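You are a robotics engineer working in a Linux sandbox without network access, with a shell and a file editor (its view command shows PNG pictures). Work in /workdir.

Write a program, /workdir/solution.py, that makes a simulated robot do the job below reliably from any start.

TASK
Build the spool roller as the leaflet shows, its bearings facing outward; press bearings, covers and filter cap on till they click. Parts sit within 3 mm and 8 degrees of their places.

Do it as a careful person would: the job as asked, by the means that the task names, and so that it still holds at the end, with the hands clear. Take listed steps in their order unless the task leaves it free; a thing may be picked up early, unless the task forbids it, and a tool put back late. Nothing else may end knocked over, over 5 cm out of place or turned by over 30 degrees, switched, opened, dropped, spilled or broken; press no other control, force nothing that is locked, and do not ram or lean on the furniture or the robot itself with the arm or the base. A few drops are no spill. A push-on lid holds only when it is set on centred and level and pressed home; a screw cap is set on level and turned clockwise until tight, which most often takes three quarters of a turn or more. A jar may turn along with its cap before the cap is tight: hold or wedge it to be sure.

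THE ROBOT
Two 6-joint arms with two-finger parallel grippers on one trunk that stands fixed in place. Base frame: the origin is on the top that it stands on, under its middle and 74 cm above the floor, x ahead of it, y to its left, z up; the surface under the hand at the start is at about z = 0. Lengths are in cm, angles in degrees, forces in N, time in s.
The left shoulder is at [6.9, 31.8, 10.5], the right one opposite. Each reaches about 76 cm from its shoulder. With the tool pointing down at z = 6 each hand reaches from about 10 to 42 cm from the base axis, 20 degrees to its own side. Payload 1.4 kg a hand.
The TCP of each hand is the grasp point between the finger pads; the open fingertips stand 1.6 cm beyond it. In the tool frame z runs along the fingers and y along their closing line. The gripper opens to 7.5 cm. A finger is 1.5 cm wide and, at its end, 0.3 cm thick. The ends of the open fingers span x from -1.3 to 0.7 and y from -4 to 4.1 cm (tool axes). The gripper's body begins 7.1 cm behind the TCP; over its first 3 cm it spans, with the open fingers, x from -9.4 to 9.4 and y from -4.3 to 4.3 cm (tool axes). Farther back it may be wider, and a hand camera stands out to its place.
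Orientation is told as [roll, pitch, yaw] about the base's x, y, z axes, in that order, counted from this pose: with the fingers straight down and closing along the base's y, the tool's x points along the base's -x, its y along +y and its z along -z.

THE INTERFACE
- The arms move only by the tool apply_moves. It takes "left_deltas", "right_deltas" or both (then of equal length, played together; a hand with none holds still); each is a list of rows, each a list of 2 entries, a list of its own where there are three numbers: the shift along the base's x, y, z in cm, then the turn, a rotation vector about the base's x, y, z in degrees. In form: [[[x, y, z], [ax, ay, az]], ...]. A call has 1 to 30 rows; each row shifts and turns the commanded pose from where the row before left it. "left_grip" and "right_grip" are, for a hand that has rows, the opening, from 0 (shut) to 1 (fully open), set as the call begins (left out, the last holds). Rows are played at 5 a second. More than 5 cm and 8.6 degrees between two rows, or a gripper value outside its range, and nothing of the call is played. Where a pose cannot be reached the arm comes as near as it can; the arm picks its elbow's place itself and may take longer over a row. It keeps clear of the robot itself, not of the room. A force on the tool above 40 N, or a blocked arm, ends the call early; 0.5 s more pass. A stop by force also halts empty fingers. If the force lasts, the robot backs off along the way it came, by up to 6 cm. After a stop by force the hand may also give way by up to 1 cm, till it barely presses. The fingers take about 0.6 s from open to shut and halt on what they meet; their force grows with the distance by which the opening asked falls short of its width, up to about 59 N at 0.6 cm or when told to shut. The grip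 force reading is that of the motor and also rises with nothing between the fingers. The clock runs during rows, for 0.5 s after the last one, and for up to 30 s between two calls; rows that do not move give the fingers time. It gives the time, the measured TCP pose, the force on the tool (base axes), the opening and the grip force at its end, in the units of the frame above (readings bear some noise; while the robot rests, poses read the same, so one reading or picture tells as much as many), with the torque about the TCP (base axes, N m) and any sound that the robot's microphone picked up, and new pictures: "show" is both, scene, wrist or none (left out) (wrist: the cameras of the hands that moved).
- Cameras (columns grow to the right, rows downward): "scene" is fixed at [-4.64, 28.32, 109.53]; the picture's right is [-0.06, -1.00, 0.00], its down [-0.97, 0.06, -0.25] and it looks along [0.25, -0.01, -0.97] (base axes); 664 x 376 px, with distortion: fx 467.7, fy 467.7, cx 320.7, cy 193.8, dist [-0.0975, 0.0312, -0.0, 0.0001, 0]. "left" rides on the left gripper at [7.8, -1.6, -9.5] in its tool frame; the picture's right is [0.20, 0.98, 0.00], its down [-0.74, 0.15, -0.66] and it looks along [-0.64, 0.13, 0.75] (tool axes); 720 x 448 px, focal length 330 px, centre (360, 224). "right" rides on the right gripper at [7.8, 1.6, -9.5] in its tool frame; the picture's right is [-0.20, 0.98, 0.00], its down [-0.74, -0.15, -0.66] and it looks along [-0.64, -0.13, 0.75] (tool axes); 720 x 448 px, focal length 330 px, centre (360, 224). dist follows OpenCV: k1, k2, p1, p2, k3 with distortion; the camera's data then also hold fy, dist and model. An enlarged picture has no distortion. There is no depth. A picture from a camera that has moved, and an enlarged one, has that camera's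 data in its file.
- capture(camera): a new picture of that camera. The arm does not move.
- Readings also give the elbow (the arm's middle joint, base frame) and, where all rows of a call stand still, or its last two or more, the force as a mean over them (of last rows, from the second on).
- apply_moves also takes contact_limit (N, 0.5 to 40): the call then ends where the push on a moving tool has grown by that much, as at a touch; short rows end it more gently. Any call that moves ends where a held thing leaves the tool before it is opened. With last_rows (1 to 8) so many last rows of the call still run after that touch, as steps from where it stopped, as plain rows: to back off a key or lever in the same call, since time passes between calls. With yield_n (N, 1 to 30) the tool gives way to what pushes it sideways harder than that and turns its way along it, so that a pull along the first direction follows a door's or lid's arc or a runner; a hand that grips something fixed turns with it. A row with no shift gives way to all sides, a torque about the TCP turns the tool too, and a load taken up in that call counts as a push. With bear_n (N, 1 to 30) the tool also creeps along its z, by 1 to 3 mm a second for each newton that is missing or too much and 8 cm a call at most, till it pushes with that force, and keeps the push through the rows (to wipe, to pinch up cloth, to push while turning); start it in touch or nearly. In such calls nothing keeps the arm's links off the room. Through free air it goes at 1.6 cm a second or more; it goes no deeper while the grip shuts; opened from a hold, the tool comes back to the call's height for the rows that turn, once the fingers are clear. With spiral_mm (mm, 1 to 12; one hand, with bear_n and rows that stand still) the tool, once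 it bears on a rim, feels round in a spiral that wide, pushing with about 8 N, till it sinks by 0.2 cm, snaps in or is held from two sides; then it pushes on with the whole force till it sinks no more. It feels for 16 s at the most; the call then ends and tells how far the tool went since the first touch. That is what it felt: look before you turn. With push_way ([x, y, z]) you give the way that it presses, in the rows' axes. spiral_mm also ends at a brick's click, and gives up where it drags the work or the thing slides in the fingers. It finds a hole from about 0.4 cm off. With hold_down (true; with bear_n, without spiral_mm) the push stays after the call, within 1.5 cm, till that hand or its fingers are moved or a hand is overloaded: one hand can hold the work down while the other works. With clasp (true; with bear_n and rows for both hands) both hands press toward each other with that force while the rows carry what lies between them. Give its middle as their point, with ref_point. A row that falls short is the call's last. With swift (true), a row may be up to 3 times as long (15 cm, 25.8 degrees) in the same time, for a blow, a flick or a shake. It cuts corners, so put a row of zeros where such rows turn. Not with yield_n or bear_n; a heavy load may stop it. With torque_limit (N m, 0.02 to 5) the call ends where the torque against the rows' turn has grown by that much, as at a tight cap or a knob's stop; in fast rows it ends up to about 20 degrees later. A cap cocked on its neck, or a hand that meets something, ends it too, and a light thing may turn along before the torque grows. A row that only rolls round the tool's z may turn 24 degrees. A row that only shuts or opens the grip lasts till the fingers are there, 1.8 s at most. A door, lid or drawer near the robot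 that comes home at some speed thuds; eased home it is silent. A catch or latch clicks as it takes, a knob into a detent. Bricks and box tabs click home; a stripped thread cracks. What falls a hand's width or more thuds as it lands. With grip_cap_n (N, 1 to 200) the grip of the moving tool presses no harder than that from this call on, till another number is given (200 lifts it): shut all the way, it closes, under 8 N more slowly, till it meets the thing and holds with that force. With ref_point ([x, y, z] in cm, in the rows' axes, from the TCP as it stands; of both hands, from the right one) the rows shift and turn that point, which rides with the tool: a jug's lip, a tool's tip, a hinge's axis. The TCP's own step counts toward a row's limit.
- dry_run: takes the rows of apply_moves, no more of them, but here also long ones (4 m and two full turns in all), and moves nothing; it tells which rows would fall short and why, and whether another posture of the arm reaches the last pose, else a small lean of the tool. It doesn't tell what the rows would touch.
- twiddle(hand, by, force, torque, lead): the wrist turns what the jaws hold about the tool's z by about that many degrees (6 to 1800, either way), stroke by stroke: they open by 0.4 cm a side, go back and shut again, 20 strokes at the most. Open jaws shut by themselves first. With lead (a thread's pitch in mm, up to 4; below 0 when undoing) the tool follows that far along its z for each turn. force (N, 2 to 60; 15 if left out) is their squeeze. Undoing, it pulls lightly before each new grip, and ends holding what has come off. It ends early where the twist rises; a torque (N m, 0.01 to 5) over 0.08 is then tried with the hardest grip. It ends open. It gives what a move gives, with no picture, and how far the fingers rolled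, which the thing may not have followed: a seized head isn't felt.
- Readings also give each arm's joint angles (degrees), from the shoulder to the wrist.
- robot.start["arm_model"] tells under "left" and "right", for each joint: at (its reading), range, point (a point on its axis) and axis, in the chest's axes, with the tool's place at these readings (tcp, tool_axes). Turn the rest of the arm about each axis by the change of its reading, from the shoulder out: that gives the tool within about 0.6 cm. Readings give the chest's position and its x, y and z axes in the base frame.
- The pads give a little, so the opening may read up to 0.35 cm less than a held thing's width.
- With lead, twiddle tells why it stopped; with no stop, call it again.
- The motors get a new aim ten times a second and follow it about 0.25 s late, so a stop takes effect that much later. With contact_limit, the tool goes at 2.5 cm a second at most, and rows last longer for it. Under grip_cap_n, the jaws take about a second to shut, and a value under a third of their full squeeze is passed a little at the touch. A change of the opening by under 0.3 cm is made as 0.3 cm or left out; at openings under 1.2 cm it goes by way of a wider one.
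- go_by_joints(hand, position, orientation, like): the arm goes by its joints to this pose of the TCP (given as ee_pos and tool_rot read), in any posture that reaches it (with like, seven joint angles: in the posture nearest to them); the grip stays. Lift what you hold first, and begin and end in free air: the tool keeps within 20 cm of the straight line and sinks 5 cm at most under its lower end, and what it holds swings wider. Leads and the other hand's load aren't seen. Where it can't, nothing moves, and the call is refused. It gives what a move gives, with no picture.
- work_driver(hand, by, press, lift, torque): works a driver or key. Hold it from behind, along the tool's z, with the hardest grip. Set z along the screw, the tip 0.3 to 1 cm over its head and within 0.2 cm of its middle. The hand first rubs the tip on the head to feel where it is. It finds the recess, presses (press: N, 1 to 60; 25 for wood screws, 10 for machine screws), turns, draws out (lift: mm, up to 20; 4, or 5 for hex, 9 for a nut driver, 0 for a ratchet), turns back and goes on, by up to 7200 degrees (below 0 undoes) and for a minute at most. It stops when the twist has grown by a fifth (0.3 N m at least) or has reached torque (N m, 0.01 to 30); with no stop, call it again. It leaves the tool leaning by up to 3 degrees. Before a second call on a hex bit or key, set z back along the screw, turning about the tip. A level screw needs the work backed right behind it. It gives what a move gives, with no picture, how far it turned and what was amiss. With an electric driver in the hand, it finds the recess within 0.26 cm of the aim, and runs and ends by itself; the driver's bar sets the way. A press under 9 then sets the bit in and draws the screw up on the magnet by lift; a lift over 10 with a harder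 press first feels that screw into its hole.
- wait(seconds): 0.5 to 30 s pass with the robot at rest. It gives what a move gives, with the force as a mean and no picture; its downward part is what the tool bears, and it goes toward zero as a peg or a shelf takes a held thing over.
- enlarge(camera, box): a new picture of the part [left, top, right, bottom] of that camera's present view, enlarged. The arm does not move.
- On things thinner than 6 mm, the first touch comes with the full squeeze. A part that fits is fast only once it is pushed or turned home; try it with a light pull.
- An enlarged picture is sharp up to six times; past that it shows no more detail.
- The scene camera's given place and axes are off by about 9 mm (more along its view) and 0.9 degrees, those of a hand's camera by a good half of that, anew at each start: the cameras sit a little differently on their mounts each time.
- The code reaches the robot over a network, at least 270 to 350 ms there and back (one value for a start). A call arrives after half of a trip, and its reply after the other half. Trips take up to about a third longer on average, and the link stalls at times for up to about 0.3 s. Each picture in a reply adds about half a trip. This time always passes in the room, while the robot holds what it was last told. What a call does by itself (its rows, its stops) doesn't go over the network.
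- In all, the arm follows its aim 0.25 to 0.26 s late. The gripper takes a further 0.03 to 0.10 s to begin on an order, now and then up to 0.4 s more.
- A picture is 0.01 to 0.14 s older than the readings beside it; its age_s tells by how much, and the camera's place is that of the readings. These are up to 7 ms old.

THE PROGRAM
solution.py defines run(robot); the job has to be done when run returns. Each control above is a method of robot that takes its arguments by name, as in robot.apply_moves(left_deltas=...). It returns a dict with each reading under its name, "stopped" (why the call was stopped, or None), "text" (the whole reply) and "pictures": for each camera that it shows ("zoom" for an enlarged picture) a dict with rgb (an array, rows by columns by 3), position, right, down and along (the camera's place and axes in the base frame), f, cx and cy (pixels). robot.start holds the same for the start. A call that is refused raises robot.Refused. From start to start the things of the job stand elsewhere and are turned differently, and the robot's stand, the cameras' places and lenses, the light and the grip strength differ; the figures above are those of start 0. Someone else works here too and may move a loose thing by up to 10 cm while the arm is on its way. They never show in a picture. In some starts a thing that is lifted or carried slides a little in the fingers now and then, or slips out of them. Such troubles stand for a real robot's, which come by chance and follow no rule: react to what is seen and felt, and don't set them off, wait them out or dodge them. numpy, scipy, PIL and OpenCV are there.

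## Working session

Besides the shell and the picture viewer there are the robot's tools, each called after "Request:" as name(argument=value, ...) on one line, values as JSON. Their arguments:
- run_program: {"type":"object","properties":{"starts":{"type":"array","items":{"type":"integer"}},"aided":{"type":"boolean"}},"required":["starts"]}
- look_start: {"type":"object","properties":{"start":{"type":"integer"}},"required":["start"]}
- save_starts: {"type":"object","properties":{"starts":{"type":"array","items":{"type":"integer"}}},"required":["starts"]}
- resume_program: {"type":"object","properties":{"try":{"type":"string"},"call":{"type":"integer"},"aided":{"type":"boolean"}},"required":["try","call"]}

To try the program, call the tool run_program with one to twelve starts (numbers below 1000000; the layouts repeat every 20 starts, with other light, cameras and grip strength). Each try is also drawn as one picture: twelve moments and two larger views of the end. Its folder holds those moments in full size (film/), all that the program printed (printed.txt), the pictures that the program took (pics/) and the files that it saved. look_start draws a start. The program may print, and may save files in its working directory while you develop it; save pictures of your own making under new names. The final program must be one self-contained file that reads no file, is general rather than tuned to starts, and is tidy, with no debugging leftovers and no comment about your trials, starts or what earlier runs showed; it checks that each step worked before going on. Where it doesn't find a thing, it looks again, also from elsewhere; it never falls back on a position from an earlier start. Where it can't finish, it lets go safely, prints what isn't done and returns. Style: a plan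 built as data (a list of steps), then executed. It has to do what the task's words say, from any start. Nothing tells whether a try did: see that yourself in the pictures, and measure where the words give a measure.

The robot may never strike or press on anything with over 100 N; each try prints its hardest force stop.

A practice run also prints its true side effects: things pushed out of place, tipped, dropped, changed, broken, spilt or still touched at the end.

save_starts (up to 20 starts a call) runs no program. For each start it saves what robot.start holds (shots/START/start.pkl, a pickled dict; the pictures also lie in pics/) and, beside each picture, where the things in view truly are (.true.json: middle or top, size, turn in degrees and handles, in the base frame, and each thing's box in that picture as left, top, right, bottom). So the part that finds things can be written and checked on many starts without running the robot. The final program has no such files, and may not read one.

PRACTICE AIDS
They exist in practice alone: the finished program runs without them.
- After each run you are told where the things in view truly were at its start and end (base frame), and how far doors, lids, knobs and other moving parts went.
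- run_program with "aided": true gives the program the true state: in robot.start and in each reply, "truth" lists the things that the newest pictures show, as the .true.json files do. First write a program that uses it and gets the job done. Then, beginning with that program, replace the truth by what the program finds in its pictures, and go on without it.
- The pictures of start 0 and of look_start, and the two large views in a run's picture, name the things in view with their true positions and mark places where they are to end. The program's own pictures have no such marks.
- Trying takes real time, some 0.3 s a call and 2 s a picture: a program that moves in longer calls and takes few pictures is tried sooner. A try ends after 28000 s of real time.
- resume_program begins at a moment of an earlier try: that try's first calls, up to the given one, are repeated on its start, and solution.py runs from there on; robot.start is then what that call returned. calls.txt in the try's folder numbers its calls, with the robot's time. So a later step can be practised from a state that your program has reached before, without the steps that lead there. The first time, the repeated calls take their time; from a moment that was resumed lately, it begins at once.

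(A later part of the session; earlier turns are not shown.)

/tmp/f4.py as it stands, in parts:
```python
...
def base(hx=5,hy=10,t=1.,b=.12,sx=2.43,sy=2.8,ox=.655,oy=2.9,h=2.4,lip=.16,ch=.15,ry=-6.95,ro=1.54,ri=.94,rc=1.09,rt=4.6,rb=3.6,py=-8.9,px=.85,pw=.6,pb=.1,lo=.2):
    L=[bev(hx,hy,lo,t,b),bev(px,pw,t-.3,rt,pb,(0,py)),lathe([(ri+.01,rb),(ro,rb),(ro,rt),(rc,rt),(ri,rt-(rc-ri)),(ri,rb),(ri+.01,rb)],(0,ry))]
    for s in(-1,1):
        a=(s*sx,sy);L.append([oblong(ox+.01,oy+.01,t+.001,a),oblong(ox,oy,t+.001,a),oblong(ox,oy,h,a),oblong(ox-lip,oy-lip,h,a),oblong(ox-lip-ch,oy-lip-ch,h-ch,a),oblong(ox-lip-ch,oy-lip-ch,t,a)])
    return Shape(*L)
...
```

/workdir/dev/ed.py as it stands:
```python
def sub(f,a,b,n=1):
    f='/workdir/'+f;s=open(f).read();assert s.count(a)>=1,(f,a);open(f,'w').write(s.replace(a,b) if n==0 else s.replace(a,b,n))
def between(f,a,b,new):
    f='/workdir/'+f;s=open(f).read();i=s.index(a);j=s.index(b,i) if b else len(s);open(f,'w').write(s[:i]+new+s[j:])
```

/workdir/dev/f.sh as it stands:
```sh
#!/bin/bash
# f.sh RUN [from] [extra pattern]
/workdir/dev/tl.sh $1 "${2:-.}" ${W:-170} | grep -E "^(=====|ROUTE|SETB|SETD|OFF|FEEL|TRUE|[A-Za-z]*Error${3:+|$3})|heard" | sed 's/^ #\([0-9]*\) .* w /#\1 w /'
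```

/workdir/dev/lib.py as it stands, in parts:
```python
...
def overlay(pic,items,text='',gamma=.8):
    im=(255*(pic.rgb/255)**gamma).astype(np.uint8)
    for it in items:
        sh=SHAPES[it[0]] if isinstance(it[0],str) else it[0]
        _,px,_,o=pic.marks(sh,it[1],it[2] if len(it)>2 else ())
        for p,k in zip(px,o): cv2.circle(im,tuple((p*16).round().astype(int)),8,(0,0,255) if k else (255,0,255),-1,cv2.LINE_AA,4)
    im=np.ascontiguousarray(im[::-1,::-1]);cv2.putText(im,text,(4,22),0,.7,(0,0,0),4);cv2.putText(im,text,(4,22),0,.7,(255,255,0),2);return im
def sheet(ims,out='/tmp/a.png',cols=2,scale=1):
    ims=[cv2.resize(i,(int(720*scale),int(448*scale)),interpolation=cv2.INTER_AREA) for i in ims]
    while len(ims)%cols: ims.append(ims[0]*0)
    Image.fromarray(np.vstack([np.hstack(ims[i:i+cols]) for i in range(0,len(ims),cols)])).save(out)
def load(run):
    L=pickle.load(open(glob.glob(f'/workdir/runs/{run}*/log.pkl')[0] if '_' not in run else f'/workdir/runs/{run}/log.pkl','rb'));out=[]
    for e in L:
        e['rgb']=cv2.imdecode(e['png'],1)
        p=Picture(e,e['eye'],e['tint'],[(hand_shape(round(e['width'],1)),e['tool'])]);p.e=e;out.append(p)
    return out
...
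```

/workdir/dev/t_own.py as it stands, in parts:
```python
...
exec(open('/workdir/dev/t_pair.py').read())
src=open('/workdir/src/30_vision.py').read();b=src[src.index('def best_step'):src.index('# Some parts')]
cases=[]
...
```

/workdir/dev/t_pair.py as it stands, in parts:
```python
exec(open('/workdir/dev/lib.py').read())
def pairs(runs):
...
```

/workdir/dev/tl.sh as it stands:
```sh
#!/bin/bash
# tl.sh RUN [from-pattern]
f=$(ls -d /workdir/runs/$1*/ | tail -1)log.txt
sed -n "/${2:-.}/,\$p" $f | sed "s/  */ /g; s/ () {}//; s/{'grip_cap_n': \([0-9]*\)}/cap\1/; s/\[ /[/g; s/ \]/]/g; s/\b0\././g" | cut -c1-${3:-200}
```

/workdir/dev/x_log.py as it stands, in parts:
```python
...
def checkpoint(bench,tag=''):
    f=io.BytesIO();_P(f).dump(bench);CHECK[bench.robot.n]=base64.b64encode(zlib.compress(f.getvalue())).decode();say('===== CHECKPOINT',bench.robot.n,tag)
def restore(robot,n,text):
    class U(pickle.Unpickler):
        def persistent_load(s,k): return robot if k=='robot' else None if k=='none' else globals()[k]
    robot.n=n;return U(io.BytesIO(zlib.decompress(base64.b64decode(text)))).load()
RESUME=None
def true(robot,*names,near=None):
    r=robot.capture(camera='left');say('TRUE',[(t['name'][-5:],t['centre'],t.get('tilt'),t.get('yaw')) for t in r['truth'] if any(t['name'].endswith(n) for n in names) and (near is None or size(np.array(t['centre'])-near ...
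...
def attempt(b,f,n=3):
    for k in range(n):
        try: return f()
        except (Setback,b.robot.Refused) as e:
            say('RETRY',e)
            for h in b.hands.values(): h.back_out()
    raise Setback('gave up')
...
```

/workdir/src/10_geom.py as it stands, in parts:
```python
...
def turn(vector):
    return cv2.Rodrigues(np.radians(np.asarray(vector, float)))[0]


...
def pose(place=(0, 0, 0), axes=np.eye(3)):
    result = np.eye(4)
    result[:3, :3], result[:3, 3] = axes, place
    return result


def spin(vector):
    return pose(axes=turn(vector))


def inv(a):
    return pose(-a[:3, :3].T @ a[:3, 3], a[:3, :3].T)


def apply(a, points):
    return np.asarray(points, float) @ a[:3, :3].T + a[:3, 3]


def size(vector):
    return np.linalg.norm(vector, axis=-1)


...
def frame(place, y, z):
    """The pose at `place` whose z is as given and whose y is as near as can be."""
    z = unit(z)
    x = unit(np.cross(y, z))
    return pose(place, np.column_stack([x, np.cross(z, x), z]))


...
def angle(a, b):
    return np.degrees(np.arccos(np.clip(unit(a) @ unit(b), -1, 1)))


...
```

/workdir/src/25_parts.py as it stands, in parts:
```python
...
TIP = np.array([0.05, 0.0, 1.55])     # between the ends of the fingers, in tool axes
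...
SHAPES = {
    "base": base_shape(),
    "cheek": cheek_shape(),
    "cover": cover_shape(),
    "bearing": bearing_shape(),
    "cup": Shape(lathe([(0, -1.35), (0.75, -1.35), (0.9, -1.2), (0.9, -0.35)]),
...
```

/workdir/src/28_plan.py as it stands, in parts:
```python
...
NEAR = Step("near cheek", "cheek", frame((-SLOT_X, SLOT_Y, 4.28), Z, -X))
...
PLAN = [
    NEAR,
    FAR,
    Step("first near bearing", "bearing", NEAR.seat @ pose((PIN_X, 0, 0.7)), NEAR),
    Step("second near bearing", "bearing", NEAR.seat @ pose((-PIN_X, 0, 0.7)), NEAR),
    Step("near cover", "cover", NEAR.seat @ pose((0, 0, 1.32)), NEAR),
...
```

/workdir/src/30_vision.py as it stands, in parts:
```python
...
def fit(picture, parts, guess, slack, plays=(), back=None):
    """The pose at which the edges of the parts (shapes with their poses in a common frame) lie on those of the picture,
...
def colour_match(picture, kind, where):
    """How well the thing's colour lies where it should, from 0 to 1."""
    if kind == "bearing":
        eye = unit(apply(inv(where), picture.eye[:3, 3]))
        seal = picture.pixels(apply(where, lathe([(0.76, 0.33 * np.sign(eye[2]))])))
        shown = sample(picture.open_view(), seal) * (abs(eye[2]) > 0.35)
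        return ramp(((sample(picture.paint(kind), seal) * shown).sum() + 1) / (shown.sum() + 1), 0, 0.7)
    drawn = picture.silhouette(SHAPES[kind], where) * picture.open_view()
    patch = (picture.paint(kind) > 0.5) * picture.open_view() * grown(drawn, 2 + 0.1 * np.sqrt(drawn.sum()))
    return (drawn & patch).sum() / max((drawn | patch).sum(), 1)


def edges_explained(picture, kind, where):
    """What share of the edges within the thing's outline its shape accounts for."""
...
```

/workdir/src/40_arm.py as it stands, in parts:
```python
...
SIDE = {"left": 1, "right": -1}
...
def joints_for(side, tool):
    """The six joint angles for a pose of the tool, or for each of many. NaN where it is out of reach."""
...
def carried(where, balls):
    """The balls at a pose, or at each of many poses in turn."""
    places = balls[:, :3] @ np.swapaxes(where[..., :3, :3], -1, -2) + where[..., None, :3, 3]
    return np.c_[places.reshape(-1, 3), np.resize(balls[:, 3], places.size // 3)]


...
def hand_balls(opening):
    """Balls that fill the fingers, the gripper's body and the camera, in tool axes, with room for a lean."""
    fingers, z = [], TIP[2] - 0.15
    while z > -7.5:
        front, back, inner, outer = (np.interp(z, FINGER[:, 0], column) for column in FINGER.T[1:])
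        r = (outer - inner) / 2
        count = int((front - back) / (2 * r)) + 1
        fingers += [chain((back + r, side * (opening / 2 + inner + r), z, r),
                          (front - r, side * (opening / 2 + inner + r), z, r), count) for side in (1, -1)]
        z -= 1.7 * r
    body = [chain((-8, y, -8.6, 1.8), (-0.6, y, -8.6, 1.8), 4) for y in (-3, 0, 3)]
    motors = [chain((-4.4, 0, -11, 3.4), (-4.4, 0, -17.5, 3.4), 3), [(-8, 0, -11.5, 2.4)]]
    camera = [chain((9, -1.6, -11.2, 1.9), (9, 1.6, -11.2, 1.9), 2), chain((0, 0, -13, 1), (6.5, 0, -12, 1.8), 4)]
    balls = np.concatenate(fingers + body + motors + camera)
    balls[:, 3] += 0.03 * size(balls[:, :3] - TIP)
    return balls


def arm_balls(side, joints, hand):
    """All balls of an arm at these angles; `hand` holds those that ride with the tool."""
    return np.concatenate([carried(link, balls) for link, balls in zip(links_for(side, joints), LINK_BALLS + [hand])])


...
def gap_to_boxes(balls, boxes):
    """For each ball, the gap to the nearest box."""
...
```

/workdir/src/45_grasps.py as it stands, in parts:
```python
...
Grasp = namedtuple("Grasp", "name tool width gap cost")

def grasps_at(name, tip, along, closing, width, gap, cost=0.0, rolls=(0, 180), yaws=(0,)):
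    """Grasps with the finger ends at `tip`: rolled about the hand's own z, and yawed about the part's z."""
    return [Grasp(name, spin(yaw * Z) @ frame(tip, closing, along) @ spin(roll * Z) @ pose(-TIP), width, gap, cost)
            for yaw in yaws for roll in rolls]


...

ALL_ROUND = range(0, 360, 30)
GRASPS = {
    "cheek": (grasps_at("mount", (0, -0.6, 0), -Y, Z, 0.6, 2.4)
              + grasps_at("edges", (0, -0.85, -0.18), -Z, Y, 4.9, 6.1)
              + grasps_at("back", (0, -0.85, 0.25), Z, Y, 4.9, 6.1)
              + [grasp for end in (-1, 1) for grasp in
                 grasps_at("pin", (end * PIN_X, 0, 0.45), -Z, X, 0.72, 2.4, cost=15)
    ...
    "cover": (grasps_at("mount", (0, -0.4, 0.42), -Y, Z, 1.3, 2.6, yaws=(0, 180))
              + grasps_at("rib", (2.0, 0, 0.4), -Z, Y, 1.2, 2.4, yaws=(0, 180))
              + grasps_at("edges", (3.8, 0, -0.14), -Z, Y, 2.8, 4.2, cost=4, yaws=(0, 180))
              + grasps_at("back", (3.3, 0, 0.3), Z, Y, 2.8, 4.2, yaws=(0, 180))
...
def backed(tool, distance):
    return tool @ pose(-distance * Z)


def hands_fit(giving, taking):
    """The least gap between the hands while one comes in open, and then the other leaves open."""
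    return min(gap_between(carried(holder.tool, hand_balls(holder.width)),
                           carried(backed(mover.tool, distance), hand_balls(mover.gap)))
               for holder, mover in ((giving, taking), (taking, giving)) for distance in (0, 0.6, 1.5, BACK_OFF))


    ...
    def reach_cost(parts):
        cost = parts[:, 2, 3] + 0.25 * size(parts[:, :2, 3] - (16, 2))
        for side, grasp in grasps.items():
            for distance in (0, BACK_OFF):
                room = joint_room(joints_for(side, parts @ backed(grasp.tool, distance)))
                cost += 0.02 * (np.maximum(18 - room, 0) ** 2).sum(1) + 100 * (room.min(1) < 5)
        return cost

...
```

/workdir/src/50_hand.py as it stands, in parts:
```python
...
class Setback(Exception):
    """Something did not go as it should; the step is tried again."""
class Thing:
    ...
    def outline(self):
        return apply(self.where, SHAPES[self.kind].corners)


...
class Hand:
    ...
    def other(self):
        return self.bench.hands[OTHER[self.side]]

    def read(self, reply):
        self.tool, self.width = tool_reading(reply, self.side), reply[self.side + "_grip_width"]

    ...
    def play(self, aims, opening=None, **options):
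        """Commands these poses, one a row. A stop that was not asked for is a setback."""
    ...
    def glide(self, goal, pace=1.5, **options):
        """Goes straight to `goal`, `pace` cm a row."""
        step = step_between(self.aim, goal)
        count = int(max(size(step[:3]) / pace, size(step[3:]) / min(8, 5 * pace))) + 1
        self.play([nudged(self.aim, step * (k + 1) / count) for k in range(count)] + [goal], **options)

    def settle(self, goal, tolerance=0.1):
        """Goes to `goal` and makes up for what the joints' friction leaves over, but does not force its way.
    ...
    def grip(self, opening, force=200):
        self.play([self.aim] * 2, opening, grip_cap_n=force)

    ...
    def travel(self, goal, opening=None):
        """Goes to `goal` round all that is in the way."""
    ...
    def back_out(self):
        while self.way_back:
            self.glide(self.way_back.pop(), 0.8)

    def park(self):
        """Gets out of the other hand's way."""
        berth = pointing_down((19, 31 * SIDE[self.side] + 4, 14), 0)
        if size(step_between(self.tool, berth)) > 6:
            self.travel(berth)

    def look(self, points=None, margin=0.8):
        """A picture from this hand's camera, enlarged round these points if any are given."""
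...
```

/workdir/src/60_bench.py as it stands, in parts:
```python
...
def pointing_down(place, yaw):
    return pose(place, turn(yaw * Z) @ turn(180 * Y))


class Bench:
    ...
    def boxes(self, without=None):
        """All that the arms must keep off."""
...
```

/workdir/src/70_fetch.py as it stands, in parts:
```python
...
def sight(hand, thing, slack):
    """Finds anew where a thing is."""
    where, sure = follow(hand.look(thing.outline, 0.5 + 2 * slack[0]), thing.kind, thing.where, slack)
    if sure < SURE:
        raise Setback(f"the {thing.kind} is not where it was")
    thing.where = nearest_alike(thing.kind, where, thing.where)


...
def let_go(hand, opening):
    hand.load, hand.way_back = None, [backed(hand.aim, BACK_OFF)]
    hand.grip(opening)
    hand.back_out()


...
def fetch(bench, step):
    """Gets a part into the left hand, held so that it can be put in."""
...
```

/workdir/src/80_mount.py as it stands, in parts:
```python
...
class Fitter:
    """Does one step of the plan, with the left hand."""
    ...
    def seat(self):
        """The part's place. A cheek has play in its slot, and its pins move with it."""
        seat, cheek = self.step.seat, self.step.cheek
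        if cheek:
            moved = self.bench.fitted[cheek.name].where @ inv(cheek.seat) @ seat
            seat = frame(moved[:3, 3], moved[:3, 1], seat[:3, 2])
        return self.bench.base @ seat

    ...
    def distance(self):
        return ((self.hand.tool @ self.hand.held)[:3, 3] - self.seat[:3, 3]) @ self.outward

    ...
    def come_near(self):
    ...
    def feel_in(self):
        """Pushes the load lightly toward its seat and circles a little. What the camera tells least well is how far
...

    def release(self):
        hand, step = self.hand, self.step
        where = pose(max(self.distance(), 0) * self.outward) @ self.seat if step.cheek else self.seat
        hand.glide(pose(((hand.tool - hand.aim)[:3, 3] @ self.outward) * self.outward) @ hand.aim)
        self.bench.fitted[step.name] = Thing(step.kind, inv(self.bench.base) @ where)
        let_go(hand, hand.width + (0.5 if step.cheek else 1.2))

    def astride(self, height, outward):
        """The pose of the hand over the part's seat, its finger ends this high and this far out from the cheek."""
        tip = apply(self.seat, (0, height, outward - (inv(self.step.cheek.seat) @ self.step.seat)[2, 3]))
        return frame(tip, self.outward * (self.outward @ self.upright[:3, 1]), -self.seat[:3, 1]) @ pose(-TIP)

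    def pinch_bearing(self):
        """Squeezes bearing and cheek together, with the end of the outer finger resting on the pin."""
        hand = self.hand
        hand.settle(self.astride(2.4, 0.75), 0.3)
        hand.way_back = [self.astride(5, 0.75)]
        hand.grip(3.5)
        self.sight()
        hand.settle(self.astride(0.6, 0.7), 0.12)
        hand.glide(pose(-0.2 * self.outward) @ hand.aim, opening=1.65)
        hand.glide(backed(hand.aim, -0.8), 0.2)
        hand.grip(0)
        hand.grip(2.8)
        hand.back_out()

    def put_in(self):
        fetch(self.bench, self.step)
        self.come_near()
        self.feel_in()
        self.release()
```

Request:
run_program(starts=[0,5,3], aided=true)

```text
start 0: the program ran to its end; ended at 455 s after 279 calls; force stops 0; side effects: sr cup is still touched; picture: runs/020_start0/film.png
truly, at the start (base frame, cm): roller cheek middle [20.0, 43.8, 1.8], turned -3.0 degrees; roller cheek middle [35.5, 47.5, 2.6], turned -90.0 degrees; filter cup middle [39.6, 61.3, 2.2], turned 123.0 degrees; felt plug middle [42.1, 49.9, 1.3], turned 112.0 degrees; skate bearing middle [24.3, 9.0, 2.0], turned -90.0 degrees; skate bearing middle [24.3, 3.3, 2.0], turned -90.0 degrees; bearing cover middle [36.6, 6.8, 2.2], turned 95.0 degrees; skate bearing middle [24.3, -2.4, 2.0], turned -90.0 degrees; skate bearing middle [24.3, -8.1, 2.0], turned -90.0 degrees; bearing cover middle [36.4, -10.5, 1.5], turned -22.0 degrees; filter cap middle [33.2, 59.8, 2.0], turned -145.0 degrees; blue shorts middle [43.9, -27.2, 3.2], its own corners (two of the hem, then the upper outer ends) [[39.9, -32.0, 0.1], [50.9, -30.1, 0.1], [52.6, -32.3, 2.6], [39.6, -36.3, 0.5]], the middle of its top edge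 [52.4, -28.0, 4.5], 19% lying open; cheek board middle [30.8, 51.5, 0.8], turned -90.0 degrees; yellow t-shirt middle [42.9, 77.6, 3.5], its own corners (two of the hem, then the upper outer ends) [[36.9, 75.2, 0.1], [42.0, 79.9, 0.1], [53.5, 76.5, 0.1], [45.4, 73.7, 0.1]], the middle of its top edge [44.5, 75.5, 7.7], 17% lying open; bearing board middle [30.8, 0.5, 1.0], turned -90.0 degrees; roller base middle [28.8, 26.0, 2.3], turned -90.0 degrees
truly, at the end (base frame, cm): roller cheek middle [25.5, 28.8, 3.4], turned -90.0 degrees; roller cheek middle [35.6, 47.5, 2.6], turned -90.0 degrees; filter cup middle [39.6, 61.3, 6.7], turned 123.0 degrees; skate bearing middle [24.3, 9.0, 2.0], turned -90.0 degrees; skate bearing middle [24.3, 3.3, 2.0], turned -90.0 degrees; bearing cover middle [36.6, 6.8, 2.2], turned 95.0 degrees; skate bearing middle [25.4, 33.3, 4.2], turned 174.0 degrees; skate bearing middle [25.5, 24.3, 4.2], turned -152.0 degrees; bearing cover middle [24.2, 28.8, 4.1], turned -90.0 degrees; filter cap middle [33.2, 59.8, 2.0], turned -145.0 degrees; cheek board middle [30.8, 51.5, 0.8], turned -90.0 degrees; yellow t-shirt middle [42.9, 77.6, 3.5], its own corners (two of the hem, then the upper outer ends) [[36.9, 75.2, 0.1], [42.0, 79.9, 0.1], [53.5, 76.5, 0.1], [45.4, 73.7, 0.1]], the middle of its top edge [44.5, 75.5, 7.7], 17% lying open; blue shorts middle [43.9, -27.2, 3.2], its own corners (two of the hem, then the upper outer ends) [[39.9, -32.0, 0.1], [50.9, -30.1, 0.1], [52.6, -32.3, 2.6], [39.6, -36.3, 0.5]], the middle of its top edge [52.4, -28.0, 4.5], 19% lying open; bearing board middle [30.8, 0.5, 1.0], turned -90.0 degrees; roller leaflet middle [57.0, 30.9, 13.3], turned -88.0 degrees; roller base middle [28.7, 26.0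, 2.3], turned -90.0 degrees

start 5: the program ran to its end; ended at 628 s after 382 calls; force stops 0; side effects: sr cup is still touched; picture: runs/020_start5/film.png
truly, at the start (base frame, cm): roller cheek middle [20.6, 44.0, 1.9], turned 152.0 degrees; roller cheek middle [36.3, 42.2, 2.6], turned -91.0 degrees; filter cup middle [37.7, 54.3, 2.2], turned -32.0 degrees; felt plug middle [28.8, 34.3, 2.1], turned 63.0 degrees; skate bearing middle [24.3, 4.0, 2.0], turned -90.0 degrees; skate bearing middle [24.3, -1.7, 2.0], turned -90.0 degrees; bearing cover middle [34.4, 1.5, 2.2], turned 147.0 degrees; skate bearing middle [24.3, -7.4, 2.0], turned -90.0 degrees; skate bearing middle [24.3, -13.1, 2.0], turned -90.0 degrees; bearing cover middle [39.2, -12.5, 1.5], turned 131.0 degrees; filter cap middle [32.3, 59.1, 2.0], turned -1.0 degrees; blue shorts middle [43.9, -32.2, 3.2], its own corners (two of the hem, then the upper outer ends) [[39.9, -37.0, 0.1], [50.9, -35.1, 0.1], [52.6, -37.3, 2.6], [39.6, -41.3, 0.5]], the middle of its top edge [52.4, -33.0, 4.5], 19% lying open; roller leaflet middle [56.6, 25.9, 13.3], turned -86.0 degrees; roller base middle [28.8, 21.0, 2.3], turned -90.0 degrees; cheek board middle [30.5, 46.6, 0.8], turned -86.0 degrees; bearing board middle [30.8, -4.5, 1.0], turned -90.0 degrees
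truly, at the end (base frame, cm): roller cheek middle [20.6, 44.0, 1.9], turned 152.0 degrees; roller cheek middle [25.6, 23.8, 3.4], turned -90.0 degrees; filter cup middle [37.7, 54.3, 6.4], turned -32.0 degrees; felt plug middle [28.8, 34.3, 2.1], turned 63.0 degrees; skate bearing middle [25.5, 19.3, 4.2], turned 92.0 degrees; bearing cover middle [24.2, 23.8, 4.1], turned 89.0 degrees; skate bearing middle [24.3, -7.4, 2.0], turned -90.0 degrees; skate bearing middle [24.3, -13.1, 2.0], turned -90.0 degrees; bearing cover middle [39.2, -12.5, 1.5], turned 131.0 degrees; filter cap middle [32.3, 59.1, 2.0], turned -1.0 degrees; cheek board middle [30.5, 46.6, 0.8], turned -86.0 degrees; yellow t-shirt middle [42.9, 72.6, 3.5], its own corners (two of the hem, then the upper outer ends) [[36.9, 70.2, 0.1], [42.0, 74.9, 0.1], [53.5, 71.5, 0.1], [45.4, 68.7, 0.1]], the middle of its top edge [44.5, 70.5, 7.7], 17% lying open; blue shorts middle [43.9, -32.2, 3.2], its own corners (two of the hem, then the upper outer ends) [[39.9, -37.0, 0.1], [50.9, -35.1, 0.1], [52.6, -37.3, 2.6], [39.6, -41.3, 0.5]], the middle of its top edge [52.4, -33.0, 4.5], 19% lying open; bearing board middle [30.8, -4.5, 1.0], turned -90.0 degrees; roller leaflet middle [56.6, 25.9, 13.3], turned -86.0 degrees; roller base middle [28.8, 21.0, 2.3], turned -90.0 degrees

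start 3: the program ran to its end; ended at 515 s after 306 calls; force stops 0; side effects: sr cup is still touched; picture: runs/020_start3/film.png
truly, at the start (base frame, cm): roller cheek middle [22.4, 52.6, 1.8], turned 0.0 degrees; roller cheek middle [38.6, 46.0, 2.5], turned -49.0 degrees; filter cup middle [36.8, 60.0, 2.2], turned -90.0 degrees; felt plug middle [21.6, 46.2, 2.1], turned 171.0 degrees; skate bearing middle [24.3, 7.6, 2.0], turned -91.0 degrees; skate bearing middle [24.2, 1.9, 2.0], turned -91.0 degrees; bearing cover middle [30.2, -9.4, 1.5], turned -115.0 degrees; skate bearing middle [24.1, -3.8, 2.0], turned -91.0 degrees; skate bearing middle [24.0, -9.5, 2.0], turned -91.0 degrees; bearing cover middle [41.9, 4.6, 1.7], turned 171.0 degrees; filter cap middle [27.3, 63.5, 2.0], turned -16.0 degrees; blue shorts middle [43.9, -27.2, 3.2], its own corners (two of the hem, then the upper outer ends) [[39.9, -32.0, 0.1], [50.9, -30.1, 0.1], [52.6, -32.3, 2.6], [39.6, -36.3, 0.5]], the middle of its top edge [52.4, -28.0, 4.5], 19% lying open; cheek board middle [30.8, 51.5, 0.8], turned -90.0 degrees; yellow t-shirt middle [42.9, 77.6, 3.5], its own corners (two of the hem, then the upper outer ends) [[36.9, 75.2, 0.1], [42.0, 79.9, 0.1], [53.5, 76.5, 0.1], [45.4, 73.7, 0.1]], the middle of its top edge [44.5, 75.5, 7.7], 17% lying open; bearing board middle [30.6, -1.0, 1.0], turned -91.0 degrees; roller base middle [28.8, 26.0, 2.3], turned -90.0 degrees
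truly, at the end (base frame, cm): roller cheek middle [25.6, 28.8, 3.4], turned -90.0 degrees; roller cheek middle [38.6, 46.0, 2.5], turned -49.0 degrees; filter cup middle [36.7, 59.9, 6.1], turned -90.0 degrees; felt plug middle [21.6, 46.2, 2.1], turned 171.0 degrees; skate bearing middle [25.5, 33.3, 4.2], turned -88.0 degrees; skate bearing middle [25.5, 24.3, 4.2], turned -136.0 degrees; bearing cover middle [24.3, 28.8, 4.1], turned 91.0 degrees; skate bearing middle [24.1, -3.8, 2.0], turned -91.0 degrees; skate bearing middle [24.0, -9.5, 2.0], turned -91.0 degrees; bearing cover middle [41.9, 4.6, 1.7], turned 171.0 degrees; filter cap middle [27.3, 63.5, 2.0], turned -16.0 degrees; cheek board middle [30.8, 51.5, 0.8], turned -90.0 degrees; yellow t-shirt middle [42.9, 77.6, 3.5], its own corners (two of the hem, then the upper outer ends) [[36.9, 75.2, 0.1], [42.0, 79.9, 0.1], [53.5, 76.5, 0.1], [45.4, 73.7, 0.1]], the middle of its top edge [44.5, 75.5, 7.7], 17% lying open; blue shorts middle [43.9, -27.2, 3.2], its own corners (two of the hem, then the upper outer ends) [[39.9, -32.0, 0.1], [50.9, -30.1, 0.1], [52.6, -32.3, 2.6], [39.6, -36.3, 0.5]], the middle of its top edge [52.4, -28.0, 4.5], 19% lying open; bearing board middle [30.6, -1.0, 1.0], turned -91.0 degrees; roller base middle [28.8, 26.0, 2.3], turned -90.0 degrees
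```

```bash
cd /workdir; for s in 0 5 3; do echo "## $s"; dev/f.sh 020_start$s | grep -vE "^(OFF|FEEL)" | sed 's/===== CHECKPOINT//' | grep -v "^TRUE.*aring" | cut -c1-110; done
```

```text
## 0
 18 begin near cheek
ROUTE cheek [('l', 2, 'edges'), ('r', 12, 'corner'), ('l', 1, 'mount')] cpu 4
 67 in hand near cheek
 78 is in near cheek
TRUE [('cheek', [25.7, 28.8, 3.5], 90, -90.0)]
 82 begin first near bearing
ROUTE bearing [('r', 33, 'lying'), ('l', 19, 'mount')] cpu 3
 116 in hand first near bearing
 131 is in first near bearing
#144 w 1.32 58.7 heard: snap
 147 begin second near bearing
ROUTE bearing [('r', 33, 'lying'), ('l', 18, 'mount')] cpu 2
 179 in hand second near bearing
 194 is in second near bearing
#208 w 1.32 59.1 heard: snap
 211 begin near cover
ROUTE cover [('r', 6, 'rib'), ('l', 2, 'mount')] cpu 2
 243 in hand near cover
 256 is in near cover
 260 begin filter cup
ROUTE cup [('l', 2, 'mount')] cpu 0
SETBACK the cup does not show in the left hand
SETBACK the cup does not show in the left hand
SETBACK the cup does not show in the left hand
SETBACK gave up
## 5
 18 begin near cheek
ROUTE cheek [('l', 3, 'edges'), ('r', 9, 'corner'), ('l', 0, 'mount')] cpu 3
 76 in hand near cheek
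 89 is in near cheek
TRUE [('cheek', [25.7, 23.8, 3.5], 90, -90.0)]
 93 begin first near bearing
ROUTE bearing [('r', 31, 'lying'), ('l', 22, 'mount')] cpu 3
 127 in hand first near bearing
 142 is in first near bearing
#155 w 1.32 55.5 heard: snap
 158 begin second near bearing
ROUTE bearing [('r', 34, 'lying'), ('l', 16, 'mount')] cpu 2
 197 in hand second near bearing
 219 is in second near bearing
#231 w 1.32 55.9 heard: snap
 234 begin near cover
ROUTE cover [('l', 5, 'rib'), ('r', 16, 'end'), ('l', 1, 'mount')] cpu 3
SETBACK the left hand does not get to the cover
ROUTE cover [('r', 16, 'end'), ('l', 2, 'mount')] cpu 1
 326 in hand near cover
 337 is in near cover
 341 begin filter cup
ROUTE cup [('l', 2, 'mount')] cpu 0
SETBACK the cup is not where it was
ROUTE cup [('l', 1, 'mount')] cpu 0
SETBACK the cup does not show in the left hand
SETBACK the cup does not show in the left hand
SETBACK gave up
## 3
 18 begin near cheek
ROUTE cheek [('l', 2, 'edges'), ('r', 12, 'corner'), ('l', 1, 'mount')] cpu 4
 79 in hand near cheek
 90 is in near cheek
TRUE [('cheek', [25.7, 28.8, 3.5], 90, -90.0)]
 94 begin first near bearing
ROUTE bearing [('r', 33, 'lying'), ('l', 19, 'mount')] cpu 3
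 128 in hand first near bearing
 142 is in first near bearing
#155 w 1.32 56.4 heard: snap
 158 begin second near bearing
ROUTE bearing [('r', 25, 'lying'), ('l', 11, 'mount')] cpu 3
 193 in hand second near bearing
 213 is in second near bearing
#225 w 1.34 56.0 heard: snap
 228 begin near cover
ROUTE cover None cpu 0
SETBACK the cover cannot be got at
ROUTE cover [('r', 4, 'rib'), ('l', 0, 'mount')] cpu 3
 266 in hand near cover
 282 is in near cover
 286 begin filter cup
ROUTE cup [('l', 2, 'mount')] cpu 0
SETBACK the cup does not show in the left hand
SETBACK the cup does not show in the left hand
SETBACK the cup does not show in the left hand
SETBACK gave up
```

```bash
cd /workdir
for s in 0 5 3; do dev/f.sh 020_start$s "in hand near cover" | grep -E "^OFF" | tail -2; done; dev/tl.sh 020_start5 . 120 | grep -B12 -m1 "SETBACK the left hand does not" | grep -E "pic|fit" | tail -6;  dev/tl.sh 020_start5 . 120 | grep -B2 -m1 "SETBACK the cup is not"; dev/tl.sh 020_start3 . 120 | grep -B5 -m1 "SETBACK the cover"; cat > dev/mshow.py <<'E'
# mshow.py cols scale RUN:n,n ...
exec(open('/workdir/dev/lib.py').read())
ims=[]
for a in sys.argv[3:]:
  run,ns=a.split(':');P=load(run.replace('s','_start'))
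  for n in map(int,ns.split(',')):
    p=P[n];best={}
    for k,w in p.e.get('final',[]):
        best={key:v for key,v in best.items() if v[0]!=k or size(v[1][:3,3]-w[:3,3])>1.5};best[len(best),id(w)]=(k,w)
    its=list(best.values())
    ims.append(overlay(p,[(k,w,[(SHAPES[k2],inv(w)@w2) for k2,w2 in its if w2 is not w]) for k,w in its],'%s %d %s'%(run,n%len(P),p.e['side'][0])))
sheet(ims,cols=int(sys.argv[1]),scale=float(sys.argv[2]))
E
python dev/mshow.py 3 .66 020s0:-6,-4,-3 020s3:-7,-4,-3
```

```text
OFF [.05 -.09 .88] [.44 .24 -.45] true-est [.08 -.22 .01]
OFF [.12 -.24 .16] [.65 .78 -.23] true-est [.01 -.01 -.01]
OFF [-.07 -.08 .9] [-.17 .02 .21] true-est [-.03 .03 .08]
OFF [.03 -.07 .15] [-.39 .48 -.47] true-est [.03 .02 .03]
OFF [. -.25 .57] [-.56 .49 -.11] true-est [.04 . .11]
OFF [-.06 -.29 .18] [-.82 .35 -.31] true-est [.05 -.03 .12]
 fit cov+han match .87 at [17.72 1.32 6.79] moved [.06 -.03 -.05 -.35 .16 -.18]
 pic 120 left f 378
 pic 121 right f 940
 fit cov+han match .86 at [17.66 1.15 6.61] moved [-.06 -.17 -.19 -.57 .07 -.25]
 fit cov+han match .87 at [17.66 1.15 6.6] moved [-.06 -.16 -.19 -.47 .08 -.19]
 fit cov+han match .86 at [17.66 1.15 6.61] moved [-.09 -.13 -.23 -.53 .08 -.24]
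 pic 146 left f 1284
 follow cup sure .30 at [37.5 54.79 2.35] tilt 1 moved [-.02 .02 .01 .23 .03 .37]
SETBACK the cup is not where it was
 identify cover sure .61 at [41.63 4.51 1.01] tilt 11
 pic 91 right f 884
 identify cover sure .67 at [41.53 4.4 1.23] tilt 12
 locate cover sure .67 at [41.53 4.4 1.23] tilt 12 moved [-.1 -.11 .22 -.07 .6 .45]
ROUTE cover None cpu 0
SETBACK the cover cannot be got at
```

View /tmp/a.png

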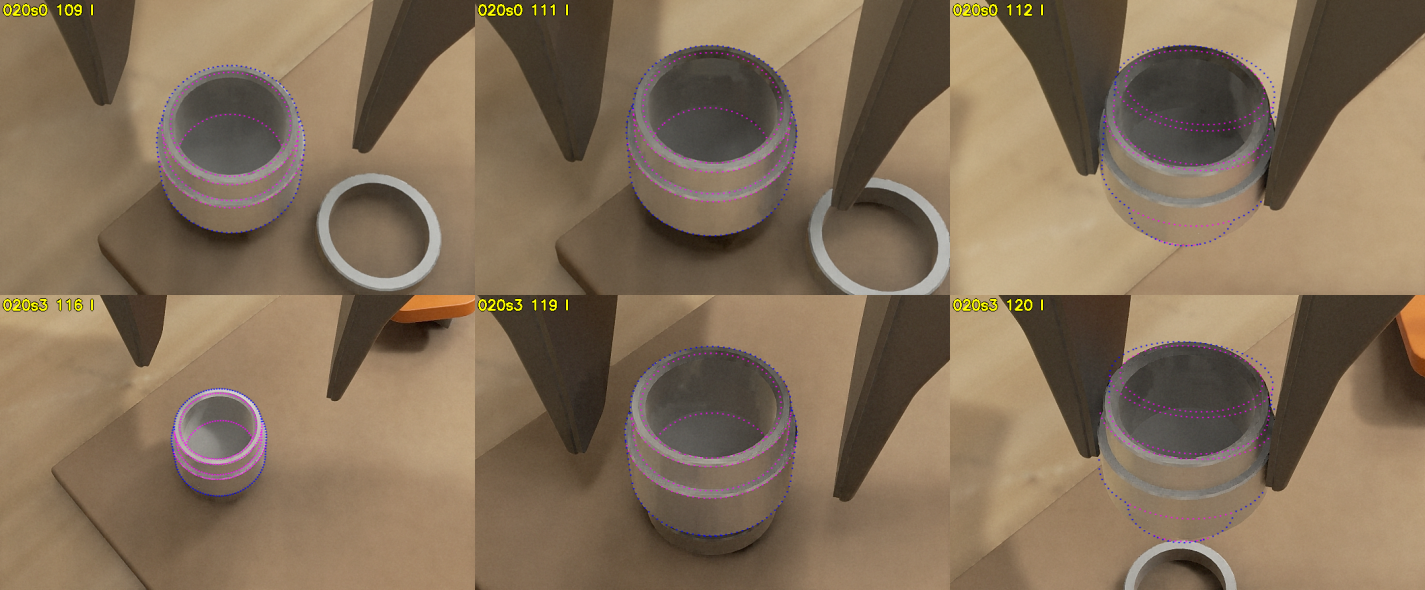

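```bash
cd /workdir && cat dev/t_route.py; cat >> dev/lib.py <<'E'
import io,base64,zlib
def bench_at(run,n):
    class U(pickle.Unpickler):
        def persistent_load(s,k): return None if k in('robot','none') else globals()[k]
    return U(io.BytesIO(zlib.decompress(base64.b64decode(pickle.load(open(f'/workdir/runs/{run}/check.pkl','rb'))[n])))).load()
E
cat > /tmp/q.py <<'E'
exec(open('/workdir/dev/lib.py').read())
for run,ns in (('020_start0',(109,111,112)),('020_start3',(116,119,120)),('020_start5',(145,146))):
    P=load(run)
    for n in ns:
        p=P[n];w=p.e['tool']@p.e['held'][1] if p.e['held'] else p.e['final'][-1][1]
        w,m,_=fit(p,[(SHAPES['cup'],pose())],w,(.15,2));print(n,'%.2f %.2f %.2f'%(m,colour_match(p,'cup',w),edges_explained(p,'cup',w)))
b=bench_at('020_start3',228);th=min([t for t in b.loose if t.kind=='cover'],key=lambda t:size(t.place-(41.5,4.4,1)));th.where=load('020_start3')[91].e['final'][-1][1]
print([(t.kind,t.place) for t in b.loose if size(t.place-th.place)<15],{k:round(np.median(v)) for k,v in b.paper.items()},th.where[:3,2])
for side in SIDE:
    for g in GRASPS['cover']:
        tool=th.where@g.tool
        if angle(tool[:3,2],-Z)<45:
            j=joints_for(side,tool);rc=reach_cost(side,tool)
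            if np.isnan(j).any(): continue
            balls=arm_balls(side,j,hand_balls(g.gap));print(side,g.name,j.round(),'%.0f %.2f %.2f'%(rc,gap_to_boxes(balls,b.boxes(th)[1:]).min(),(balls[:,2]-balls[:,3]).min()-th.outline[:,2].min()))
E
python /tmp/q.py; dev/tl.sh 020_start5 . 120 | grep -B42 -m1 "SETBACK the left hand does not" | grep -E "#|TAKE"
```

```text
exec(open('/workdir/dev/lib.py').read())
class B(Bench):
    def __init__(s,bx,by): s.base=pose((bx,by,0));s.loose=[];s.fitted={st.name:Thing(st.kind,st.seat) for st in PLAN[:8]};s.paper={k:[48] for k in range(0,11)};s.surveyed=True
def test(kind,place,yaw,tilt,bx=23.8,by=16,step=None):
    b=B(bx,by);st=step or [s for s in PLAN if s.kind==kind][-1];t=Thing(kind,pose(place,turn(yaw*Z)@turn(tilt*X)));t0=time.time()
    mc=lru_cache(None)(lambda side,n:mounting(b,st,GRASPS[kind][n])[0] if side=='left' else np.inf)
    S=picks_for(b,t);r=plan_route(kind,S,lambda h:0,lambda h:mc(*h[-1]),b.boxes(t));G=GRASPS[kind]
    print(kind,place,yaw,tilt,len(S),r and [(s[0],n,G[n].name) for s,n in r],r and ['gap %.2f z %.0f c %.0f'%(hands_fit(G[a[1]],G[c[1]]),*(lambda m:(m[0][2,3],m[1]))(find_meeting(kind,{a[0]:G[a[1]],c[0]:G[c[1]]},b.boxes()))) for a,c in zip(r,r[1:])],'%.0fs'%(time.time()-t0))
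if __name__=='__main__':
    test('cheek',(30,45,2),30,0);test('cheek',(40,55,2),200,10,step=PLAN[0])
    test('cover',(33,-10,2),30,0);test('cover',(39,9,2),70,0);test('bearing',(24,0,2),0,0);test('bearing',(20,34,1),0,0);test('bearing',(14,20,1),30,90)
    for k in ('cup','plug','cap'):
        test(k,(30,50,2),0,0);test(k,(30,50,2),50,90);test(k,(20,50,2),0,180)
    test('cup',(30,60,1.4),200,60);test('cap',(40,55,2),130,25)
109 0.74 0.60 0.90
111 0.69 0.52 0.88
112 0.61 0.14 0.86
116 0.78 0.78 0.87
119 0.74 0.53 0.90
120 0.62 0.15 0.91
145 0.73 0.52 0.87
146 0.74 0.45 0.88
[('cover', array([41.53,  4.4 ,  1.23]))] {np.int64(1): 51, np.int64(2): 50, np.int64(3): 50, np.int64(4): 50, np.int64(5): 50, np.int64(6): 51, np.int64(7): 51, np.int64(8): 51, np.int64(9): 51, np.int64(10): 51, np.int64(11): 52, np.int64(0): 55, np.int64(12): 52} [ 0.21 -0.03  0.98]
left rib [  37.   37.   75.   78.   84. -155.] inf 1.27 2.13
left rib [32. 66. 27. 98. 85. 21.] inf -0.04 2.11
left rib [  35.   47.   60.   84.   85. -157.] inf -2.39 1.30
left edges [  38.   33.   82.   76.   84. -153.] inf 2.89 1.93
left edges [33. 56. 46. 89. 85. 22.] inf 1.49 1.91
left edges [  34.   52.   54.   86.   85. -158.] inf -4.21 0.36
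right rib [  47.   57.   39.   91.   80. -123.] inf 1.27 2.13
right edges [  49.   53.   48.   86.   80. -121.] inf 2.89 1.93
 #275 t475 l 5 [15.77 2.72 9.87] err [-.19 .03 .12] F [.6 .2 1.] w 2.71 .1 
 #278 t477 l 2 [15.97 3.13 9.52] err [-.16 -.05 -.05] F [-.5 -1.3 .6] w 2.71 .0 
 #281 t480 l 3 [16.57 2.39 8.35] err [-.19 .21 .25] F [-.8 1.4 .6] w 2.71 .1 
 #282 t481 l 2 [16.79 2.41 7.99] err [-.16 .44 .14] F [-.3 1.4 1.2] w 2.71 .1 
 #283 t483 l 2 [16.72 2.38 7.88] err [-.2 .64 -.08] F [.2 2.1 .6] w 2.71 .1 
 #284 t484 l 2 [16.78 2.34 7.85] err [-.18 .8 -.34] F [-.4 1.1 .7] w 2.71 .0 
 #287 t486 l 2 [16.76 2.28 7.78] err [-.22 1. -.24] F [-1.4 2.7 .4] w 2.71 .0 
 #288 t488 l 2 [16.84 2.18 7.63] err [-.14 .93 -.28] F [-.8 1.3 .2] w 2.71 .1 
 #289 t489 l 2 [16.83 2.17 7.64] err [-.11 .92 -.32] F [.1 2. .8] w 2.71 .1 
 #290 t490 l 2 [16.86 2.18 7.64] err [-.05 .92 -.34] F [-1.5 1.3 .4] w 2.71 .0 
 #293 t493 l 2 [16.82 2.15 7.61] err [-.1 1.03 -.19] F [.2 3.1 .4] w 2.71 .1 
 #294 t494 l 2 [16.87 2.05 7.47] err [-.07 .96 -.21] F [-.2 1.5 .5] w 2.71 .0 
 #295 t495 l 2 [16.87 2.04 7.46] err [-.06 .95 -.24] F [-.7 2.5 1.3] w 2.71 .1 
 #296 t497 l 2 [16.8 2.03 7.44] err [-.12 .93 -.29] F [-1.3 2.8 .8] w 2.71 .1 
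```

```bash
cd /workdir && cat > /tmp/q.py <<'E'
exec(open('/workdir/dev/lib.py').read())
G=GRASPS['cover']
for a,b in((16,1),(16,2),(5,16)):
    A=carried(G[a].tool,hand_balls(G[a].width));B=carried(G[b].tool,hand_balls(G[b].gap));D=cdist(A[:,:3],B[:,:3])-A[:,3:]-B[:,3]
    print(a,b,'%.2f'%hands_fit(G[a],G[b]),inv(G[a].tool)[:3,:3]@G[b].tool[:3,0],inv(G[a].tool)[:3,:3]@G[b].tool[:3,2])
    for k in np.argsort(D.ravel())[:2]: i,j=divmod(k,len(B));print('  ',hand_balls(G[a].width)[i],hand_balls(G[b].gap)[j],D[i,j].round(2))
E
python /tmp/q.py; python dev/mshow.py 2 .8 020s5:116,117,120,121; ls runs/020_start5/film | head -20
```

```text
16 1 0.77 [0. 0. 1.] [1. 0. 0.]
   [-6.14 -1.71 -5.65  1.41] [-8.   3.  -8.6  2.2] 0.86
   [-6.14  1.71 -5.65  1.41] [-8.    0.   -8.6   2.19] 0.97
16 2 1.32 [-0.  0.  1.] [-1.  0. -0.]
   [ 0.49 -0.39  1.4   0.18] [-1.95 -1.63 -0.4   0.4 ] 1.5
   [ 0.49 -0.39  1.4   0.18] [-2.37 -1.69 -0.91  0.45] 1.54
5 16 0.75 [-0.  1.  0.] [-1. -0.  0.]
   [ 0.45 -0.81  0.82  0.24] [-0.48  1.26  1.4   0.2 ] 0.75
   [ 0.42 -0.84  0.47  0.28] [-0.48  1.26  1.4   0.2 ] 0.76
00_0s.png
01_26s.png
02_58s.png
03_93s.png
04_123s.png
05_160s.png
06_201s.png
07_252s.png
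08_318s.png
09_420s.png
10_516s.png
11_628s.png
```

View /tmp/a.png

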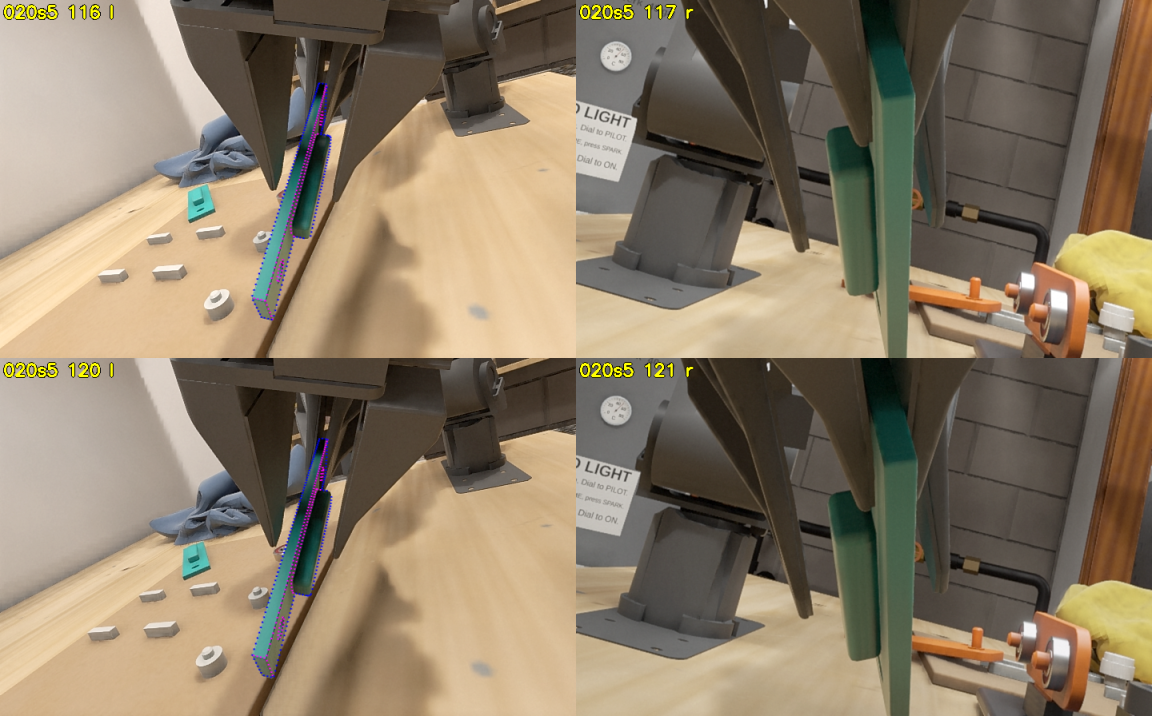

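```bash
cd /workdir && python - <<'E'
exec(open('dev/ed.py').read())
Gs='src/45_grasps.py';F='src/70_fetch.py';H='src/50_hand.py';V='src/30_vision.py';M='src/80_mount.py';A='src/40_arm.py'
sub(A,"        r = (outer - inner) / 2\n","        r, back = (outer - inner) / 2, min(back, np.interp(z, (-6.2, 0), (-9.6, 0)))\n")
sub(V,"    return (drawn & patch).sum() / max((drawn | patch).sum(), 1)","""    shaded = kind == "cup" and size(where[:3, 3] - picture.eye[:3, 3]) < 18.5     # it then has the bench's colour
    return max((drawn & patch).sum() / max((drawn | patch).sum(), 1), 0.85 * shaded)""")
between(Gs,"def grasps_at","ALL_ROUND =",'''def grasps_at(name, tip, along, closing, width, gap, cost=0.0, rolls=(0, 180), yaws=(0,), leans=(0,)):
    """Grasps with the finger ends at `tip`: rolled about the hand's z, leant about its y, yawed about the part's z."""
    return [Grasp(name, spin(yaw * Z) @ frame(tip, closing, along) @ spin(roll * Z)
                  @ pose((0.005 * lean, 0, -0.007 * abs(lean)), turn(lean * Y)) @ pose(-TIP),
                  width, gap, cost + abs(lean) / 4) for lean in leans for yaw in yaws for roll in rolls]


def round_grasps(top, bottom, side):
    """Each argument is the height of the finger ends on the part's axis, and the part's width there."""
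    grasps = (grasps_at("mount", top[0] * Z, -Z, Y, top[1], top[1] + 1.4, rolls=ALL_ROUND, leans=LEANS)
              + grasps_at("bottom", bottom[0] * Z, Z, Y, bottom[1], bottom[1] + 1.4, rolls=ALL_ROUND, leans=LEANS))
    for along in (turn(lean * Y) @ -X for lean in (0, -30, 30)):
        grasps += grasps_at("side", side[0] * Z + 0.6 * along, along, Y, side[1], side[1] + 1.4, yaws=ALL_ROUND)
    return grasps


LEANS = (0, -25, 25)
''')
sub(Gs,"-Z, Y, 4.9, 6.1)","-Z, Y, 4.9, 6.1, leans=LEANS)")
sub(Gs,"1.2, 2.4, yaws=(0, 180))","1.2, 2.4, yaws=(0, 180), leans=LEANS)")
sub(Gs,"cost=4, yaws=(0, 180))","cost=4, yaws=(0, 180), leans=LEANS)")
between(M,"    def release",None,'''    def release(self):
        hand, step = self.hand, self.step
        where = pose(max(self.distance(), 0) * self.outward) @ self.seat if step.cheek else self.seat
        hand.glide(pose(((hand.tool - hand.aim)[:3, 3] @ self.outward) * self.outward) @ hand.aim)
        self.bench.fitted[step.name] = Thing(step.kind, inv(self.bench.base) @ where)
        let_go(hand, hand.width + (0.5 if step.cheek else 1.2))

    def put_in(self):
        fetch(self.bench, self.step)
        self.come_near()
        self.feel_in()
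        self.release()

    def over(self, height, outward=0.0):
        """The pose of the hand with its finger ends this far over the part's seat and this far outward of it."""
        up = self.bench.base[:3, 2]
        return frame(self.seat[:3, 3] + height * up + outward * self.outward, self.upright[:3, 1], -up) @ pose(-TIP)

    def hover(self, height, outward, yaws, opening):
        """Goes to over the part, in the handiest of these yaws, and looks."""
        hand = self.hand
        hand.other.park()
        for slack in ((1.2, 4), (0.3, 2)):
            tools = [self.bench.base @ pointing_down(self.step.seat[:3, 3] + height * Z, yaw) for yaw in yaws]
            self.upright = min(tools, key=lambda tool: reach_cost("left", tool) + angle(tool[:3, 0], hand.tool[:3, 0]) / 20)
            hand.travel(self.over(height + slack[1], outward), opening)
            self.sight(slack)
        hand.way_back = [self.over(height + 4, outward)]

    def pinch(self, attempt):
        """Squeezes part and cheek together: a cover by its rib, a bearing with a finger's end resting on the pin."""
        hand, is_bearing = self.hand, self.step.kind == "bearing"
        height, outward, width = (0.6, -0.05, 1.33) if is_bearing else (-0.3, -0.15, 2.6)
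        self.hover(0.7, outward, (-90, 90), width + 2.1)
        hand.settle(self.over(height, outward), 0.12)
        if is_bearing:
            hand.glide(pose(-0.2 * self.outward) @ hand.aim, opening=width + 0.32)
            hand.glide(backed(hand.aim, -0.6 - 0.2 * (attempt % 3)), 0.2)
        hand.grip(0)
        squeezed = hand.width
        hand.grip(width + 1.5)
        hand.back_out()
        if squeezed < width - 0.4:
            self.lose()

    def push_down(self, height, force):
        """Presses with the shut fingers on the part's top, which is this high over its seat's middle."""
        hand = self.hand
        self.hover(height, 0, (0,), 0.3)
        hand.settle(self.over(height + 0.9), 0.1)
        self.sight()
        hand.settle(self.over(height + 0.6), 0.1)
        hand.play([hand.aim] * 15, bear_n=force)
        hand.back_out()

    def lose(self):
        thing = self.bench.fitted.pop(self.step.name)
        self.bench.loose.append(Thing(thing.kind, pose(self.seat[:3, 3] * [1, 1, 0] + Z)))
        raise Setback(f"the {self.step.name} has fallen off")
''')
E
cat > dev/x_t8.py <<'E'
@logged
def run(robot):
    b=restore(robot,*RESUME);L=b.hands['left']
    T=lambda:true(robot,'cheek','cover','cup','plug','cap',near=L.tool[:3,3])
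    st=PLAN[4];f=Fitter(b,st);f.pinch(0);T();b.fitted[st.name].where=b.fitted[NEAR.name].where@inv(NEAR.seat)@st.seat
    Fitter(b,NEAR).push_down(1.6,4);T()
    for st in PLAN[8:]:
        checkpoint(b,'begin '+st.name)
        f=Fitter(b,st);attempt(b,f.put_in);T();L.look(apply(f.seat,SHAPES[st.kind].corners),1.5)
    checkpoint(b,'press');f.push_down(1.2,28);T();L.look(apply(f.seat,SHAPES[st.kind].corners),1.5)
E
python dev/ck.py 020_start0 260; dev/build.sh dev/x_log.py dev/x_ck.py dev/x_t8.py
```

```text
1733 solution.py
```

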